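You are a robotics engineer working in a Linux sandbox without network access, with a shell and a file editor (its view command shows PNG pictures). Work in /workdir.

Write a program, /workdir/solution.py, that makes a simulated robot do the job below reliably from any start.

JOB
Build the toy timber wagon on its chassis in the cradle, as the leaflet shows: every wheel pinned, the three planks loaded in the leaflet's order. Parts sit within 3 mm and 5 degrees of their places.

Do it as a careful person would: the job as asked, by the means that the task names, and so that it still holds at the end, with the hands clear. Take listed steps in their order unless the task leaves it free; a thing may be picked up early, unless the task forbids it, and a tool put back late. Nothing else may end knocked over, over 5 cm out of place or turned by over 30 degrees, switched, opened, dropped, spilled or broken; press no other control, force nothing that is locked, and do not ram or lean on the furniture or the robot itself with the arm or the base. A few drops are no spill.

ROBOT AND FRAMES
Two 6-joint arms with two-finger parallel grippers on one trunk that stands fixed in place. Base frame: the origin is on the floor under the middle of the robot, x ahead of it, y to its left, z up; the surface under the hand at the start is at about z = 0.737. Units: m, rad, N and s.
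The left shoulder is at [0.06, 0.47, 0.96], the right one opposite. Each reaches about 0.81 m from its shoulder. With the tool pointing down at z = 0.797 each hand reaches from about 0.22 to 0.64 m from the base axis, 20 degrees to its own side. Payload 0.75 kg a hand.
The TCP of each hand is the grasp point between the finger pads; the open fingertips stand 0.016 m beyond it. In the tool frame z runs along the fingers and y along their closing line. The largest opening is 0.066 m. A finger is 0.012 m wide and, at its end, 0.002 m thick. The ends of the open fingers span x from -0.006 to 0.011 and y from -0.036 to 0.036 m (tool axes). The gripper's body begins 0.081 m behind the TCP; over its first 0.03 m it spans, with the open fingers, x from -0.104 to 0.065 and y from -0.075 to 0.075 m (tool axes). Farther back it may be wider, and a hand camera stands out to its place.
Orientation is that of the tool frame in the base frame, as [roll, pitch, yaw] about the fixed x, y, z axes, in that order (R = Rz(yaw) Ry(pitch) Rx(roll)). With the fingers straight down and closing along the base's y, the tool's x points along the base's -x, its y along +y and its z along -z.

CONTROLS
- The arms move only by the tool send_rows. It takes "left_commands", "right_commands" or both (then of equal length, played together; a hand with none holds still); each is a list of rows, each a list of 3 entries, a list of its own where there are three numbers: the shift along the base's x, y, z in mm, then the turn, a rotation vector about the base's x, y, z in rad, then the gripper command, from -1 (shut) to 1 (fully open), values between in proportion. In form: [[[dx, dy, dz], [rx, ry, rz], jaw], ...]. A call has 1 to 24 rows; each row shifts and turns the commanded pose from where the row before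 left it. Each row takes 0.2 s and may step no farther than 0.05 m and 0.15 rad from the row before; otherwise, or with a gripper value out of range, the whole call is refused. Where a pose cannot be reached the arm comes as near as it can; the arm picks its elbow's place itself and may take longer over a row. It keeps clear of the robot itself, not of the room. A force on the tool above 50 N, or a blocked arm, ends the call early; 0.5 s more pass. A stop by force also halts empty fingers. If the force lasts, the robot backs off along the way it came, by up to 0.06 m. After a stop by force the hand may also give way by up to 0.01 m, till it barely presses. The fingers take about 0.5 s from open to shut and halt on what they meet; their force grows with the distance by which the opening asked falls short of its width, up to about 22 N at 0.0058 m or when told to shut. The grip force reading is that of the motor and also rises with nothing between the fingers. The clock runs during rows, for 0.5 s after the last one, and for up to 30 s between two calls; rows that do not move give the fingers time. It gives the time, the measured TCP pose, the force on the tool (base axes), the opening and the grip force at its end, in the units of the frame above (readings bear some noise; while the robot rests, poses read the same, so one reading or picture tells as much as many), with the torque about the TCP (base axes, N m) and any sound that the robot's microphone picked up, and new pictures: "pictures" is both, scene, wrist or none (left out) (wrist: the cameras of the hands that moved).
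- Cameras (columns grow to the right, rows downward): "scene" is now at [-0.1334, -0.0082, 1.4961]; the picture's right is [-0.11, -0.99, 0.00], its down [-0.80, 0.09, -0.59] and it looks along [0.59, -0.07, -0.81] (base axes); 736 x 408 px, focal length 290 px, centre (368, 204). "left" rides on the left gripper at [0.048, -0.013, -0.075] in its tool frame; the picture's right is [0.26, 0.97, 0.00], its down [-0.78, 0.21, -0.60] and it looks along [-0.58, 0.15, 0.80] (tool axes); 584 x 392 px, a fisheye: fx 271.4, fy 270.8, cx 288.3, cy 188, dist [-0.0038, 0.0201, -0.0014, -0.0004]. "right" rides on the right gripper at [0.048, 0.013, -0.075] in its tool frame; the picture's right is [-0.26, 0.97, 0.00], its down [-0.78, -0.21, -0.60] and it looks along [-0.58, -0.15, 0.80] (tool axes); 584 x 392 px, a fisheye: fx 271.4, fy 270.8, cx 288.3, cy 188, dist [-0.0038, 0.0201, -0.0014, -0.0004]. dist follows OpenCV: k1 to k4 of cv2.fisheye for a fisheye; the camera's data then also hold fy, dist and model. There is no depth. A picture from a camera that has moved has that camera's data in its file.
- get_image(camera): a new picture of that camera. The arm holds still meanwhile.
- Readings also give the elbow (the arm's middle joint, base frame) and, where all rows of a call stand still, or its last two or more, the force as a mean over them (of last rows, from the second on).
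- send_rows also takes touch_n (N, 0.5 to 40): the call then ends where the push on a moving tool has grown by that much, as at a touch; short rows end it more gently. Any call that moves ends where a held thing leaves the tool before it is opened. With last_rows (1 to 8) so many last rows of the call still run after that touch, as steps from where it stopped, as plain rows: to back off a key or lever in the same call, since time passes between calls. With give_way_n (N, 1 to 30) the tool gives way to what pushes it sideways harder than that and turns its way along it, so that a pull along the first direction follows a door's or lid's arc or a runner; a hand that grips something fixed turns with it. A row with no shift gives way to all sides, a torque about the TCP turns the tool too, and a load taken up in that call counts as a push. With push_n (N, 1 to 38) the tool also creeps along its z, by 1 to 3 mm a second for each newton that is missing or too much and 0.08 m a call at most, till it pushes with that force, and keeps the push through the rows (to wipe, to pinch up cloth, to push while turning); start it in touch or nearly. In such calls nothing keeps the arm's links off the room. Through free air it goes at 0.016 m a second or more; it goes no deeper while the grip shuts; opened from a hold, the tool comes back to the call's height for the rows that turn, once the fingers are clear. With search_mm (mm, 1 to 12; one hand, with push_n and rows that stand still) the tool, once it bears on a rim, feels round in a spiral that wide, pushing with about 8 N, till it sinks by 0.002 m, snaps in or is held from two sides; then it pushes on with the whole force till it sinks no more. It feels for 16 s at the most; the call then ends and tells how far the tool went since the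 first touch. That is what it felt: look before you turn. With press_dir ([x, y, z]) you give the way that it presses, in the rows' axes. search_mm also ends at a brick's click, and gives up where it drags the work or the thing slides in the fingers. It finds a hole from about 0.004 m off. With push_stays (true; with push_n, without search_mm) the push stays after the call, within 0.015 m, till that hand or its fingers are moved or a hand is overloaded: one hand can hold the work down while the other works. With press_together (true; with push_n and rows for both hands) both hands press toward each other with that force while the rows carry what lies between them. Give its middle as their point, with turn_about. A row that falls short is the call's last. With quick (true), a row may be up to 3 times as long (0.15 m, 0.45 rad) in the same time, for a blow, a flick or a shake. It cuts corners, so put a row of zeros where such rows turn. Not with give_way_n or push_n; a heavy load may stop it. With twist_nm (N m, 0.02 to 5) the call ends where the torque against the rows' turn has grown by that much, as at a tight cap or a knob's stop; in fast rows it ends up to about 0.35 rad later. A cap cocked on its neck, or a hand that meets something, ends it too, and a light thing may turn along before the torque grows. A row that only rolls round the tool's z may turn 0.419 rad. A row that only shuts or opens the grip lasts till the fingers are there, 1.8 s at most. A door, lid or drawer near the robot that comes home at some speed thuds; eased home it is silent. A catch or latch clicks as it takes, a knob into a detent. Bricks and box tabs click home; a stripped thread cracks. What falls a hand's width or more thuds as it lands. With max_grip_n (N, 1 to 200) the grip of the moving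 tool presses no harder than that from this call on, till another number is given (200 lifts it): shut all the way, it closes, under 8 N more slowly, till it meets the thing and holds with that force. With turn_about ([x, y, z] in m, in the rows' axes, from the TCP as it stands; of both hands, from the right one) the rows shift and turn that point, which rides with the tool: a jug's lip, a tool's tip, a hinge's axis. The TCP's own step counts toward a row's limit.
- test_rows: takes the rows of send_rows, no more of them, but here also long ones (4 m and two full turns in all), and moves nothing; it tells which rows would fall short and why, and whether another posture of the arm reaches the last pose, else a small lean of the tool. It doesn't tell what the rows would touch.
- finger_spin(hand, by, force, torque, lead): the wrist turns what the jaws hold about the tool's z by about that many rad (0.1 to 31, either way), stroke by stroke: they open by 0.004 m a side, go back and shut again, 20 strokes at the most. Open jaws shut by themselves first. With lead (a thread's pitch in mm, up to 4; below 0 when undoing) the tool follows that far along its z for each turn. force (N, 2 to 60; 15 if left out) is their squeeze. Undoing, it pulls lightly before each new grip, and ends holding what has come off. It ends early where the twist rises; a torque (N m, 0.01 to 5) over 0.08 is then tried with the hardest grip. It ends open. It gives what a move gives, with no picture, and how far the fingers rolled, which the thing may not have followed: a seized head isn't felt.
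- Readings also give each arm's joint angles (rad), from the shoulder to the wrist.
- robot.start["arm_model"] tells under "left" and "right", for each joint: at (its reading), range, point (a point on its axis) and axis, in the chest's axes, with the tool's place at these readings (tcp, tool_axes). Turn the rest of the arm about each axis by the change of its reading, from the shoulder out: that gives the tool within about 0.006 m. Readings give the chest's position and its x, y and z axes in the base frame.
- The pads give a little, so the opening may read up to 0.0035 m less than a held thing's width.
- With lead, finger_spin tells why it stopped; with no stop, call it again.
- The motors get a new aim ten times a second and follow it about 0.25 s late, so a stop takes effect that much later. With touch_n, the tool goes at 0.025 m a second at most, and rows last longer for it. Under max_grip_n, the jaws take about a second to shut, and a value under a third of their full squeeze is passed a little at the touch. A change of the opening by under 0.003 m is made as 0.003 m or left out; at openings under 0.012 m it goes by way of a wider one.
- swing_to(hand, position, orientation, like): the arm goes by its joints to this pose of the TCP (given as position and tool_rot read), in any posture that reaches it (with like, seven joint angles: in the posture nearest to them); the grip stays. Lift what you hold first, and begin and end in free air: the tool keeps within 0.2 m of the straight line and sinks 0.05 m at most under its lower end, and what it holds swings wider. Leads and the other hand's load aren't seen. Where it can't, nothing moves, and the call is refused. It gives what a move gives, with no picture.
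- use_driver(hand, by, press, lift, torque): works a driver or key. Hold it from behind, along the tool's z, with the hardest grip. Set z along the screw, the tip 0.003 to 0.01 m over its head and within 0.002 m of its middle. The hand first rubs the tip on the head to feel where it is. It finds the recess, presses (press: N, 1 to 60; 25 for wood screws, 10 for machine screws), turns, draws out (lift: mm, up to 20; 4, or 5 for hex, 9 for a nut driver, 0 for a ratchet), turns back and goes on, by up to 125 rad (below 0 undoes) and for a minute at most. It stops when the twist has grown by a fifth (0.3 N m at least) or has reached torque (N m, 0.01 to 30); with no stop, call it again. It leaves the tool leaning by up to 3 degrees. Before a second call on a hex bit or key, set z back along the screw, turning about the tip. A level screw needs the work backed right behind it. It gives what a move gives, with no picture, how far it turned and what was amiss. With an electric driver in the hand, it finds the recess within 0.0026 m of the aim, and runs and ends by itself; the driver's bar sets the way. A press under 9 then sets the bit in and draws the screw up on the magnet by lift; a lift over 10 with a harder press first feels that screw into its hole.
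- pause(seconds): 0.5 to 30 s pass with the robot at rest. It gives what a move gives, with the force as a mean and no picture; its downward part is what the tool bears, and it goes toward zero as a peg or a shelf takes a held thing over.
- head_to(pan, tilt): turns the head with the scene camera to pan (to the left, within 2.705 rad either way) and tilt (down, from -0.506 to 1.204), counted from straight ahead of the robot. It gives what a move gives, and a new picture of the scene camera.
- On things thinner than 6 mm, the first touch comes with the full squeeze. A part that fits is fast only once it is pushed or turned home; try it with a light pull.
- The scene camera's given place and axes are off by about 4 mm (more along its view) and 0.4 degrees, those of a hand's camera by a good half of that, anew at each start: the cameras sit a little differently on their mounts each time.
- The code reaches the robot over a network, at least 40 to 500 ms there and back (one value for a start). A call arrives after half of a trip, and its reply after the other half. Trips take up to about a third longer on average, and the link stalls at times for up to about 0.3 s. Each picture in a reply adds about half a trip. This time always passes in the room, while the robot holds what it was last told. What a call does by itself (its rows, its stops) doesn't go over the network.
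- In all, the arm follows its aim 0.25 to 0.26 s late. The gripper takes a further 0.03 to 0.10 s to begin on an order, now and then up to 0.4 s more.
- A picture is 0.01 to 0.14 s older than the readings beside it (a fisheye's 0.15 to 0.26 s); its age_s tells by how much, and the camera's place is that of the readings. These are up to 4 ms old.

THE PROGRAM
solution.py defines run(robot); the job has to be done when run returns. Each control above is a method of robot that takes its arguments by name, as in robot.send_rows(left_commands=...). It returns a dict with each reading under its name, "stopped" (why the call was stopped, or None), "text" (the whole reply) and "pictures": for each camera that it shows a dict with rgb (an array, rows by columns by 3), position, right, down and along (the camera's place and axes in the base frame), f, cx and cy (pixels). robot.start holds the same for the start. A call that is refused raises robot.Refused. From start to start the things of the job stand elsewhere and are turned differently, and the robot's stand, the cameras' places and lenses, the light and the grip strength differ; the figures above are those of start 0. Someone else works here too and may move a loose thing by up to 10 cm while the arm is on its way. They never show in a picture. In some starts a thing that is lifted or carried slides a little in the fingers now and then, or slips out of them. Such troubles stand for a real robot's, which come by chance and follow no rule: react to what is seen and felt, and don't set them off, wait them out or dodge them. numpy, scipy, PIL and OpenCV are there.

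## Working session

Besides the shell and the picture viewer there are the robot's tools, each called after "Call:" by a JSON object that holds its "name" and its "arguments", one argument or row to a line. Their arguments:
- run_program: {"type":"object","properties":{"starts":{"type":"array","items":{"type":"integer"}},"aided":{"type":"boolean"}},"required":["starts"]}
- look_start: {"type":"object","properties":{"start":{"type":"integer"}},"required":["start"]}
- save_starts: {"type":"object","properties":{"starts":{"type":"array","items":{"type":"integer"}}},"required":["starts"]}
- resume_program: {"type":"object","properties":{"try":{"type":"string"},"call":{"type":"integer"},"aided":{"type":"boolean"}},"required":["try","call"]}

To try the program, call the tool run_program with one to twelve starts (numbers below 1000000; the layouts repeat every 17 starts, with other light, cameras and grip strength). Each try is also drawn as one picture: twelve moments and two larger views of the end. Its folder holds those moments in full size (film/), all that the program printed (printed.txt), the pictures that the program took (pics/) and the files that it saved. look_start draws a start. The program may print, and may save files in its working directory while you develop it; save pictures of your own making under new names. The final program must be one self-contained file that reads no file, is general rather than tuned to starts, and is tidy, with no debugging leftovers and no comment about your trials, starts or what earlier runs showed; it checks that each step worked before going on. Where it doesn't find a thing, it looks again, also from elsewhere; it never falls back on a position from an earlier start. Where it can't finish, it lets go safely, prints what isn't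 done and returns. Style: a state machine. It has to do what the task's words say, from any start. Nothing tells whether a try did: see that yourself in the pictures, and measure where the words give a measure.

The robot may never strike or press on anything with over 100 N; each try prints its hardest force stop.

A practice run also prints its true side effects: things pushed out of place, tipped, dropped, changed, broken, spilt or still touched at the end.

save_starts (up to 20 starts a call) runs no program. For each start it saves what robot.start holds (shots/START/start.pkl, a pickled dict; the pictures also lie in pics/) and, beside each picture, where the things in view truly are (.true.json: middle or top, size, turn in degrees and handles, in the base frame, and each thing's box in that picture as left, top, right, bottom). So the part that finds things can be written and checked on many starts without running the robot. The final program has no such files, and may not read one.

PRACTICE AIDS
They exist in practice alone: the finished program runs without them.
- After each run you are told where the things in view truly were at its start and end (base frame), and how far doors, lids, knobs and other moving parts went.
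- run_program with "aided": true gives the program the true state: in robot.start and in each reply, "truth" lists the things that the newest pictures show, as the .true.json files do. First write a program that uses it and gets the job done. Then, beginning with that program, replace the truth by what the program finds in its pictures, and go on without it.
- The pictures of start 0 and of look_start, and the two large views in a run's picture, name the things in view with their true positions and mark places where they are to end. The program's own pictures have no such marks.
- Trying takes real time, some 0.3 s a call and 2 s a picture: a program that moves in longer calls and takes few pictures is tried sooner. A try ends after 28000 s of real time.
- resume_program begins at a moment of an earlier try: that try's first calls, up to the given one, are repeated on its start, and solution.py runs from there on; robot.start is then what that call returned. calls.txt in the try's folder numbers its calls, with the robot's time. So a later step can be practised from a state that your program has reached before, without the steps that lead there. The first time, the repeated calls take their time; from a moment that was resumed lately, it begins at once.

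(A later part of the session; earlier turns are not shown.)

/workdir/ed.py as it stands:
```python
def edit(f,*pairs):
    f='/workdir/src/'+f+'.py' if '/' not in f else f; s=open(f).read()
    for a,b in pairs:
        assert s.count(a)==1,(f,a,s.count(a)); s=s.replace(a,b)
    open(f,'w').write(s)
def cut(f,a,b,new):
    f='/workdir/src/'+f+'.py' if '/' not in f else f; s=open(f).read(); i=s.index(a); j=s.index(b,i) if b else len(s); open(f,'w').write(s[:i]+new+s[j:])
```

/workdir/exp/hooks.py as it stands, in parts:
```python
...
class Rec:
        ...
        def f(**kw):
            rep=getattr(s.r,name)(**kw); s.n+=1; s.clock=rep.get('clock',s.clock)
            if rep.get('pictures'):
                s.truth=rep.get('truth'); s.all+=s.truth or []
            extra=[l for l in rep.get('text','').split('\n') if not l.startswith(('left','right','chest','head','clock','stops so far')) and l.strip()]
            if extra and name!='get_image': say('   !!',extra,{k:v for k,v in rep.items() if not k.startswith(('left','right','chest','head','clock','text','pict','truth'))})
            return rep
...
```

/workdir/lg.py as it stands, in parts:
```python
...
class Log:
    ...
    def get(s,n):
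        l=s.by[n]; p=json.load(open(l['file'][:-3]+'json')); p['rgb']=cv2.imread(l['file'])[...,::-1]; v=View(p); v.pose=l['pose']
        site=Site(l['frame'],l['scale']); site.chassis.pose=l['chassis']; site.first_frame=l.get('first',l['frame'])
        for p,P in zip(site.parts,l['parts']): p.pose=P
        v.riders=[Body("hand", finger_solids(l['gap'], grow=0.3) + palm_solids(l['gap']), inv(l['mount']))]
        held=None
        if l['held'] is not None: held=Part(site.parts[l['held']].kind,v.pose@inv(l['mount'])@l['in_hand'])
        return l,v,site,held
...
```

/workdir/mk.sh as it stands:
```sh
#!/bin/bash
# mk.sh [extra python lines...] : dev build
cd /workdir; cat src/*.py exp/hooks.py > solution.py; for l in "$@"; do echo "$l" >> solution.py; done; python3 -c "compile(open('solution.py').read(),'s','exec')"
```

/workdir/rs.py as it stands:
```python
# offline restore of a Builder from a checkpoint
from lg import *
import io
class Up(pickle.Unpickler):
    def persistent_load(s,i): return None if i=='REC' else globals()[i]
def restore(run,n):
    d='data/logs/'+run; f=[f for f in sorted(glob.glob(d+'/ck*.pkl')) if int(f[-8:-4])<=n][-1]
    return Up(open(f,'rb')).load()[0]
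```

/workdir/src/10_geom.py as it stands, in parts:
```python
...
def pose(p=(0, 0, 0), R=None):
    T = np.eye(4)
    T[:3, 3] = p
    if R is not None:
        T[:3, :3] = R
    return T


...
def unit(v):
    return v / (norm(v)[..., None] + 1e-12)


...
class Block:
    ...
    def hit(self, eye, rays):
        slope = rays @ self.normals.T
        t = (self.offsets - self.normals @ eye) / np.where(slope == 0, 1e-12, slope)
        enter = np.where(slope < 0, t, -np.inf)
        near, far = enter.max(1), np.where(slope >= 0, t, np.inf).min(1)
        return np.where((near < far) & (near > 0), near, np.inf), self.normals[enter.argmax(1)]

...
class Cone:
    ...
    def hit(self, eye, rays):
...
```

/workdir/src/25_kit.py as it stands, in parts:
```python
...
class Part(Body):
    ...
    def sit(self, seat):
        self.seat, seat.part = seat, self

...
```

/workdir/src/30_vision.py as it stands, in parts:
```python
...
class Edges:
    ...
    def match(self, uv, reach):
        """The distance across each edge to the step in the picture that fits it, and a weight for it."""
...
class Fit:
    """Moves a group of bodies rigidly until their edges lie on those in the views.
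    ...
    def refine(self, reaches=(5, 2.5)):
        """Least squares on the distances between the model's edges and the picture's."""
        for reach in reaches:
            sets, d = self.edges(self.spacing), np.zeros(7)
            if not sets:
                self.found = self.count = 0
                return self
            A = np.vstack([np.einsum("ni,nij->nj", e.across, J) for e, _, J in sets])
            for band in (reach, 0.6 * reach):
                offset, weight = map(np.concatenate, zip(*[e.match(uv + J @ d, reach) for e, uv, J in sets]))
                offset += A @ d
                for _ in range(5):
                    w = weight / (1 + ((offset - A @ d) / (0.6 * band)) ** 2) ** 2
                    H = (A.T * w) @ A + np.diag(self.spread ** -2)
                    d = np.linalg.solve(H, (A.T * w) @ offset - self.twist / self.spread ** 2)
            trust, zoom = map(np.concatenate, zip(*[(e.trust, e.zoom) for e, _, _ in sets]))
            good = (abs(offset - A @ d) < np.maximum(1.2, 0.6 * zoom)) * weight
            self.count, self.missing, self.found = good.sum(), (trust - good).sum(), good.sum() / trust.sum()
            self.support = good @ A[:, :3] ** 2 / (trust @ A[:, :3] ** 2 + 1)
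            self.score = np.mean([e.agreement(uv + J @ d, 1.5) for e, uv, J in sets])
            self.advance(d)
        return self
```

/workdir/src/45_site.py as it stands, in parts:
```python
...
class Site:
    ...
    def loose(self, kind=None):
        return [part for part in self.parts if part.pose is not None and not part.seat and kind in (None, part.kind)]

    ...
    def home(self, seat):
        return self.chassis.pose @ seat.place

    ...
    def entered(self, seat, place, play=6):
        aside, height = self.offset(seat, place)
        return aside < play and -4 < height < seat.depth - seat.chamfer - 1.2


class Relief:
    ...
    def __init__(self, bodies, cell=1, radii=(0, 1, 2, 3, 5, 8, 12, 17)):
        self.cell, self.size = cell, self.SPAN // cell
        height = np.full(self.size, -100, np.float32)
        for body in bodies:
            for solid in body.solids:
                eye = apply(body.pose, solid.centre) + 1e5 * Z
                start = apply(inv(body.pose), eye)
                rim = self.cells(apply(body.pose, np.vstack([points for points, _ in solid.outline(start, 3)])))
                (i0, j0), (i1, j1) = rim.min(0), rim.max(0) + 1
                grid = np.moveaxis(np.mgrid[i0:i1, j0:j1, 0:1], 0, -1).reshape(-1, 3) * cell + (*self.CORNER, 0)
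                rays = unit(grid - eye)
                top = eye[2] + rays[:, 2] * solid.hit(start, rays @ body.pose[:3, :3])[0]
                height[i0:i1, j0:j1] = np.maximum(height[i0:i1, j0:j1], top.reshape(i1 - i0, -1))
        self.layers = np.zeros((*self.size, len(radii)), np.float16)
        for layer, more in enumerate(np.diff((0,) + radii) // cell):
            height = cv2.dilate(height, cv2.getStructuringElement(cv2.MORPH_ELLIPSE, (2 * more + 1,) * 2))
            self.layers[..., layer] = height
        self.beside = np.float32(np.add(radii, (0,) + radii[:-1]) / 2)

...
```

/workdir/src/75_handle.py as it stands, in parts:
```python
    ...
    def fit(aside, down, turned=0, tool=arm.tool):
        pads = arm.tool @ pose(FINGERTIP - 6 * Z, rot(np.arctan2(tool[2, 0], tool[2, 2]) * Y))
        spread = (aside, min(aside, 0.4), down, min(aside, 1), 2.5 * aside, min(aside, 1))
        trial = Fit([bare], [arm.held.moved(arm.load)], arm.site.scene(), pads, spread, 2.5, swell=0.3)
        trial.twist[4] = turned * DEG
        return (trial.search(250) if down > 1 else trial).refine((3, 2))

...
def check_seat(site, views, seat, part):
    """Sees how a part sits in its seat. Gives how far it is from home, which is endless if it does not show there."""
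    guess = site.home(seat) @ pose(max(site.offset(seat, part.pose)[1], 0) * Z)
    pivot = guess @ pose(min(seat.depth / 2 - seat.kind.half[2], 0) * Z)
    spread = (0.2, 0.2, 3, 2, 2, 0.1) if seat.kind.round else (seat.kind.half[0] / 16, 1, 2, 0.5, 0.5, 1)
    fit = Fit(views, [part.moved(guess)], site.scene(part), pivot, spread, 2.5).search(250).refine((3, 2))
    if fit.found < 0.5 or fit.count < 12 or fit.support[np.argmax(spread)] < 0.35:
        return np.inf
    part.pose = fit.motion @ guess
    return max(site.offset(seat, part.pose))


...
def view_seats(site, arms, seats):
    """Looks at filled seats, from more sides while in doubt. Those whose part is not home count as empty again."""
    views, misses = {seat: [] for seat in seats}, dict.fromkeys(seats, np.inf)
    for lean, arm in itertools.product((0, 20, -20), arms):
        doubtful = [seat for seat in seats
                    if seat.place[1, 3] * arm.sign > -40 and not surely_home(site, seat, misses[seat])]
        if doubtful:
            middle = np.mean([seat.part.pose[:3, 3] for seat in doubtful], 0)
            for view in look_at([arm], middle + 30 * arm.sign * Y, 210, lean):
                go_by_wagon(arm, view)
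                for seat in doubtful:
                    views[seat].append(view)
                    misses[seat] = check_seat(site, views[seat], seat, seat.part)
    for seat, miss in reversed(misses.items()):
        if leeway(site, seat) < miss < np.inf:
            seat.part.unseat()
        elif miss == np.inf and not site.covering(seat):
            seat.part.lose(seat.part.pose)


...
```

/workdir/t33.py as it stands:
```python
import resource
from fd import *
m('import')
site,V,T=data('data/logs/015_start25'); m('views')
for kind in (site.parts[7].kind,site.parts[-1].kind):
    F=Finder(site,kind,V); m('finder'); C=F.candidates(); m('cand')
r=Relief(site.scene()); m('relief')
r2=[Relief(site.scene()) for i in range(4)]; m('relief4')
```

```bash
cd /workdir && cat > t41.py <<'EOF'
from rs import *
import re
last=[]
R=Fit.refine
def rf(s,*a): r=R(s,*a); last[:]=[s]; return r
Fit.refine=rf
for run in sys.argv[1:]:
    g=Log('data/logs/'+run); print(run); V={}
    for line in open('data/logs/'+run+'/dev.txt'):
        m=re.match(r'(\d+)\s+seat (.*?) (\d+) (\S+) (\S+)',line)
        if not m: continue
        n=int(m[1]); l,v,site,held=g.get(n); seat=[s for s in site.seats if s.name==m[2]][0]
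        V[seat.name]=(V.get(seat.name,[]) if m[3]!='1' else [])+[v]
        for s in site.seats:
            for p in site.loose(s.kind):
                if site.entered(s,p.pose,8) and not s.part: p.sit(s)
        if not seat.part: print('  no part',line[:60]); continue
        r=check_seat(site,V[seat.name],seat,seat.part); f=last[0]
        if abs(min(r,9)-min(float(m[5]),9))>0.7 or r>1.9 or 'plank' in seat.name: print('  ',n,seat.name,m[3],'old',m[4],m[5],'new %.2f/%d %.1f'%(f.found,f.count,r),f.support,(seat.part.pose-site.home(seat))[:3,3].round(1))
EOF
(python3 t41.py 015_start{25,7,31} > /tmp/a.txt &  python3 t41.py 015_start{21,3,26} > /tmp/b.txt; wait); cat /tmp/a.txt /tmp/b.txt; python3 t33.py
```

```text
015_start25
   537 dark plank 1 old 0.94/126 0.8 new 0.94/126 0.8 [0.99 0.93 0.96] [ 0.7  0.2 -0.1]
   562 pale plank 1 old 1.00/134 0.3 new 1.00/134 0.3 [0.99 1.   0.98] [-0.3  0.  -0.1]
   584 reddish plank 1 old 0.99/141 0.6 new 0.99/141 0.6 [0.99 0.98 0.97] [ 0.3 -0.3 -0.3]
   588 front left stake 1 old 0.00/0 inf new 0.00/0 inf [0. 0. 0.] [-0.  -0.3 -0.7]
   588 front right stake 1 old 1.00/10 inf new 1.00/11 inf [0.95 0.66 0.  ] [-0.3  0.1 -0.5]
   588 dark plank 1 old 0.99/100 0.5 new 0.99/106 0.5 [0.97 0.98 0.97] [ 0.1  0.  -0.5]
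   588 pale plank 1 old 0.99/83 0.3 new 0.98/94 0.3 [0.85 0.98 0.98] [ 0.1 -0.   0. ]
   588 reddish plank 1 old 1.00/87 0.6 new 1.00/87 0.6 [0.88 0.98 0.98] [ 0.4 -0.1 -0.2]
   592 front right stake 2 old 1.00/10 inf new 1.00/10 inf [0.95 0.64 0.  ] [-0.3  0.1 -0.5]
015_start7
   578 dark plank 1 old 0.92/118 0.9 new 0.92/118 0.9 [0.98 0.89 0.95] [-0.9 -0.1  0.1]
   598 pale plank 1 old 0.99/134 0.3 new 0.99/134 0.3 [0.99 0.99 0.98] [ 0.2 -0.2 -0.3]
   620 reddish plank 1 old 0.85/123 3.4 new 0.86/124 3.4 [0.98 0.8  0.96] [ 0.3 -2.7 -0.3]
   625 reddish plank 1 old 0.96/175 2.4 new 0.96/174 2.4 [0.98 0.95 0.95] [ 0.5 -1.6 -1.1]
   629 reddish plank 2 old 0.88/318 2.8 new 0.88/317 2.8 [0.76 0.94 0.92] [-1.1 -1.9 -0.5]
   633 reddish plank 3 old 0.88/470 3.0 new 0.87/463 3.0 [0.73 0.93 0.9 ] [ 1.5 -1.9 -0.6]
   637 reddish plank 4 old 0.87/612 2.5 new 0.87/612 2.5 [0.65 0.94 0.91] [-0.6 -1.9 -0.5]
   640 reddish plank 5 old 0.90/803 2.5 new 0.90/802 2.4 [0.73 0.94 0.93] [-0.1 -1.9 -0.5]
   644 reddish plank 6 old 0.87/931 2.6 new 0.87/931 2.6 [0.61 0.91 0.89] [-0.7 -1.9 -0.4]
   649 rear left stake 1 old 0.68/8 inf new 0.67/8 inf [0.53 0.53 0.64] [ 0.4 -0.3 -0.5]
   649 front left stake 1 old 0.00/0 inf new 0.00/0 inf [0. 0. 0.] [-0.2 -0.1  0.7]
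   649 front right stake 1 old 1.00/28 1.4 new 1.00/29 inf [0.98 0.93 0.  ] [-0.3 -0.1  1.4]
   649 dark plank 1 old 0.88/117 1.3 new 0.89/111 1.3 [0.86 0.91 0.9 ] [-1.1 -0.5  0. ]
   649 pale plank 1 old 0.92/51 0.6 new 0.75/37 0.6 [0.82 0.65 0.7 ] [ 0.5 -0.2 -1.1]
   649 reddish plank 1 old 0.99/159 1.9 new 0.99/165 1.9 [0.99 0.97 0.98] [ 0.5 -1.1 -1.1]
   653 front left stake 2 old 0.00/0 inf new 0.00/0 inf [0. 0. 0.] [-0.2 -0.1  0.7]
015_start31
   510 dark plank 1 old 0.56/71 1.1 new 0.90/107 11.1 [0.98 0.86 0.93] [11.  -1.1 -0.2]
   530 pale plank 1 old 0.96/131 1.1 new 0.96/131 1.1 [0.99 0.95 0.96] [ 0.7 -0.8 -0. ]
   552 reddish plank 1 old 0.90/130 3.4 new 0.90/130 3.4 [0.99 0.86 0.98] [ 1.4 -2.9  0.1]
   557 reddish plank 1 old 0.90/140 1.6 new 0.90/107 1.7 [0.93 0.9  0.9 ] [ 1.5 -0.6 -1.2]
   559 rear left stake 1 old 0.65/7 inf new 0.69/7 inf [0.53 0.55 0.63] [ 0.1 -0.4 -1. ]
   559 front left stake 1 old 0.00/0 inf new 0.00/0 inf [0. 0. 0.] [ 0.1 -0.5  0.9]
   559 front right stake 1 old 1.00/19 1.0 new 1.00/19 inf [0.97 0.82 0.  ] [ 0.  -0.1  1. ]
   559 dark plank 1 old 0.84/81 1.7 new 0.83/73 inf [0.03 0.89 0.91] [ 1.6 -0.3 -1.3]
   559 pale plank 1 old 0.80/77 1.2 new 0.96/98 1.5 [0.94 0.95 0.95] [ 1.  -1.1 -0.5]
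   559 reddish plank 1 old 0.93/144 1.1 new 0.92/143 1.1 [0.8  0.93 0.98] [-0.  -0.8 -0.6]
   564 front left linchpin 1 old 0.77/36 2.1 new 0.76/36 2.8 [0.75 0.71 0.51] [0.6 0.2 2.8]
   564 front left stake 2 old 1.00/10 inf new 1.00/10 inf [0.96 0.23 0.01] [ 0.1 -0.5  0.9]
015_start21
   482 dark plank 1 old 0.54/66 1.3 new 0.90/105 9.3 [0.98 0.86 0.94] [ 9.2  0.9 -0.2]
   507 pale plank 1 old 0.98/134 1.5 new 0.98/134 1.5 [0.99 0.98 0.97] [ 1.   0.9 -0. ]
   539 reddish plank 1 old 0.99/123 0.6 new 0.99/123 0.6 [0.94 0.98 0.98] [-0.4  0.3  0. ]
   544 rear right linchpin 1 old 0.53/24 1.5 new 0.82/35 3.6 [0.73 0.81 0.67] [ 0.4 -0.5  3.6]
   544 front bolster 1 old 0.80/50 1.5 new 0.81/52 2.1 [0.54 0.9  0.44] [-0.6 -1.5  2.1]
   544 rear left stake 1 old 0.50/6 inf new 0.50/6 inf [0.38 0.38 0.63] [ 0.7 -0.6 -0.3]
   544 front left stake 1 old 0.00/0 inf new 0.00/0 inf [0. 0. 0.] [-0.1 -0.3  1.4]
   544 front right stake 1 old 0.00/0 inf new 0.00/0 inf [0. 0. 0.] [-0.7 -0.5  0.6]
   544 dark plank 1 old 0.83/87 1.8 new 0.80/62 inf [0.05 0.85 0.87] [1.5 0.7 0.9]
   544 pale plank 1 old 0.98/49 1.5 new 0.95/66 1.6 [0.9  0.92 0.91] [1.3 0.7 0.5]
   544 reddish plank 1 old 0.98/135 0.6 new 0.98/135 0.6 [0.91 0.98 0.97] [-0.4  0.3 -0.1]
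   548 front left stake 2 old 1.00/19 1.4 new 1.00/19 inf [0.97 0.93 0.  ] [ 0.  -0.   1.4]
   548 front right stake 2 old 0.00/0 inf new 0.00/0 inf [0. 0. 0.] [-0.7 -0.5  0.6]
015_start3
   446 dark plank 1 old 0.91/122 1.6 new 0.91/122 1.6 [0.99 0.88 0.93] [ 1.5  0.1 -0.1]
   474 pale plank 1 old 0.99/140 1.0 new 0.99/141 1.0 [0.99 0.98 0.98] [ 0.1 -0.9 -0.1]
   496 reddish plank 1 old 0.97/162 2.1 new 0.97/162 2.1 [0.99 0.95 0.99] [-0.1 -1.7 -0. ]
   501 reddish plank 1 old 0.90/169 1.8 new 0.92/172 1.8 [0.99 0.88 0.92] [-0.1 -1.6 -0.2]
   503 rear left stake 1 old 0.73/11 inf new 0.74/11 inf [0.71 0.67 0.34] [ 0.7  0.3 -0.2]
   503 front left stake 1 old 0.00/0 inf new 0.00/0 inf [0. 0. 0.] [ 0.3 -0.2  0.9]
   503 front right stake 1 old 1.00/35 0.3 new 0.97/32 inf [0.95 0.93 0.1 ] [ 0.6 -0.8  0.3]
   503 dark plank 1 old 0.88/59 2.5 new 0.96/42 2.6 [0.91 0.94 0.89] [ 2.4 -0.9 -1.8]
   503 pale plank 1 old 0.74/71 1.4 new 0.74/71 1.4 [0.87 0.67 0.63] [ 0.  -1.3 -2.9]
   503 reddish plank 1 old 0.88/149 1.8 new 0.88/149 1.8 [0.83 0.87 0.89] [-0.3 -1.5 -0.2]
   507 front left linchpin 1 old 1.00/47 1.5 new 1.00/47 2.0 [0.98 0.98 0.69] [0.6 0.5 2. ]
   507 front left stake 2 old 1.00/5 inf new 1.00/5 inf [0.91 0.41 0.  ] [ 0.3 -0.2  0.9]
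   507 dark plank 2 old 0.66/119 2.5 new 0.85/105 3.7 [0.61 0.83 0.82] [ 3.  -2.   0.3]
   511 dark plank 3 old 0.68/117 3.2 new 0.71/124 3.2 [0.52 0.75 0.88] [ 2.3 -2.   0.2]
   515 dark plank 4 old 0.74/201 2.3 new 0.73/199 2.3 [0.54 0.77 0.83] [-0.9 -2.   0.2]
   518 dark plank 5 old 0.77/276 2.3 new 0.77/277 2.3 [0.49 0.82 0.88] [-0.8 -2.   0.2]
   522 dark plank 6 old 0.78/298 2.5 new 0.71/326 inf [0.29 0.88 0.84] [ 1.5 -1.9  0.2]
015_start26
   436 rear right stake 1 old 0.69/47 4.0 new 0.74/51 5.6 [0.57 0.75 0.38] [0.3 0.6 5.6]
   438 rear right stake 1 old 0.47/20 inf new 0.47/20 inf [0.46 0.49 0.  ] [0.5 0.6 4. ]
   503 dark plank 1 old 0.94/121 1.6 new 0.94/122 1.6 [0.98 0.91 0.95] [-0.1  1.2  0.3]
   523 pale plank 1 old 1.00/143 1.1 new 1.00/143 1.1 [0.99 1.   0.98] [ 1.  -0.3 -0.1]
   547 reddish plank 1 old 0.99/141 0.7 new 0.98/140 0.8 [0.99 0.97 0.98] [ 0.6 -0.2 -0.1]
   552 front right linchpin 1 old 0.48/21 inf new 0.48/21 inf [0.29 0.57 0.27] [-0.7 -0.3  0.1]
   552 rear left stake 1 old 0.89/8 inf new 0.89/8 inf [0.62 0.79 0.55] [ 0.6  0.3 -1. ]
   552 front left stake 1 old 0.00/0 inf new 0.00/0 inf [0. 0. 0.] [-0.3  0.2  1.4]
   552 dark plank 1 old 0.89/76 1.7 new 0.86/82 2.4 [0.76 0.92 0.86] [-0.8  0.6  2.4]
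   552 pale plank 1 old 0.77/100 0.6 new 0.77/99 0.6 [0.39 0.9  0.82] [-0.6 -0.1  0.2]
   552 reddish plank 1 old 0.96/117 0.9 new 0.95/114 0.9 [0.97 0.96 0.95] [ 0.9 -0.1 -0.3]
   556 front left stake 2 old 0.00/0 inf new 0.00/0 inf [0. 0. 0.] [-0.3  0.2  1.4]
import 91 MB 91
views 150 MB 145
finder 379 MB 256
cand 379 MB 258
finder 430 MB 302
cand 430 MB 302
relief 430 MB 279
relief4 487 MB 349
```

```bash
cd /workdir && cat > e.py <<'EOF'
from ed import *
edit('30_vision',('self.support = good @ A[:, :3] ** 2 / (trust @ A[:, :3] ** 2 + 1)','self.support = (good @ A[:, :3] ** 2 + 3) / (trust @ A[:, :3] ** 2 + 3)'),('self.found = self.count = 0\n','self.found = self.count = self.missing = 0\n'))
edit('45_site',('''                grid = np.moveaxis(np.mgrid[i0:i1, j0:j1, 0:1], 0, -1).reshape(-1, 3) * cell + (*self.CORNER, 0)
                rays = unit(grid - eye)
                top = eye[2] + rays[:, 2] * solid.hit(start, rays @ body.pose[:3, :3])[0]
                height[i0:i1, j0:j1] = np.maximum(height[i0:i1, j0:j1], top.reshape(i1 - i0, -1))
''','''                for strip in (slice(i, min(i + 32, i1)) for i in range(i0, i1, 32)):
                    grid = np.moveaxis(np.mgrid[strip, j0:j1, 0:1], 0, -1).reshape(-1, 3) * cell + (*self.CORNER, 0)
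                    rays = unit(grid - eye)
                    top = eye[2] + rays[:, 2] * solid.hit(start, rays @ body.pose[:3, :3])[0]
                    height[strip, j0:j1] = np.maximum(height[strip, j0:j1], top.reshape(-1, j1 - j0))
'''))
edit('75_handle',('''    """Sees how a part sits in its seat. Gives how far it is from home, which is endless if it does not show there."""
''','''    """Sees how a part sits in its seat. Gives how far it is from home: endless if it is gone, nan if it is hidden."""
'''),('''    if fit.found < 0.5 or fit.count < 12 or fit.support[np.argmax(spread)] < 0.35:
''','''    if fit.count < 12 and fit.missing < 20:
        return np.nan
    if fit.found < 0.5 or fit.support[np.argmax(spread)] < 0.35:
'''),('dict.fromkeys(seats, np.inf)','dict.fromkeys(seats, np.nan)'))
EOF
python3 e.py; python3 t33.py; python3 t41.py 015_start{31,21} | grep -v plank; ./mk.sh "LIMIT=2300"; timeout 500 python3 t13.py 5 | tail -30
```

```text
import 91 MB 91
views 150 MB 145
finder 238 MB 222
cand 238 MB 225
finder 284 MB 265
cand 284 MB 265
relief 284 MB 283
relief4 352 MB 352
015_start31
   564 front left linchpin 1 old 0.77/36 2.1 new 0.77/36 2.8 [0.76 0.8  0.95] [0.7 0.3 2.8]
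015_start21
   544 rear right linchpin 1 old 0.53/24 1.5 new 0.82/35 3.6 [0.82 0.85 0.83] [ 0.4 -0.5  3.6]
   544 front bolster 1 old 0.80/50 1.5 new 0.81/52 2.1 [0.6  0.91 0.64] [-0.6 -1.5  2.1]
5 lL8~1 bL11~0 wR0:1 wL0:1 wR0:1 wL0:0 lR5:1 lR4:3 lR41~1 lL4:1 lR42~2 lL4:1 bL15:1 bR9:1 sR3:2 sR7:1 sR2:0 sR1:0 pL9:1 pL13:1 pL13:1 19s
```

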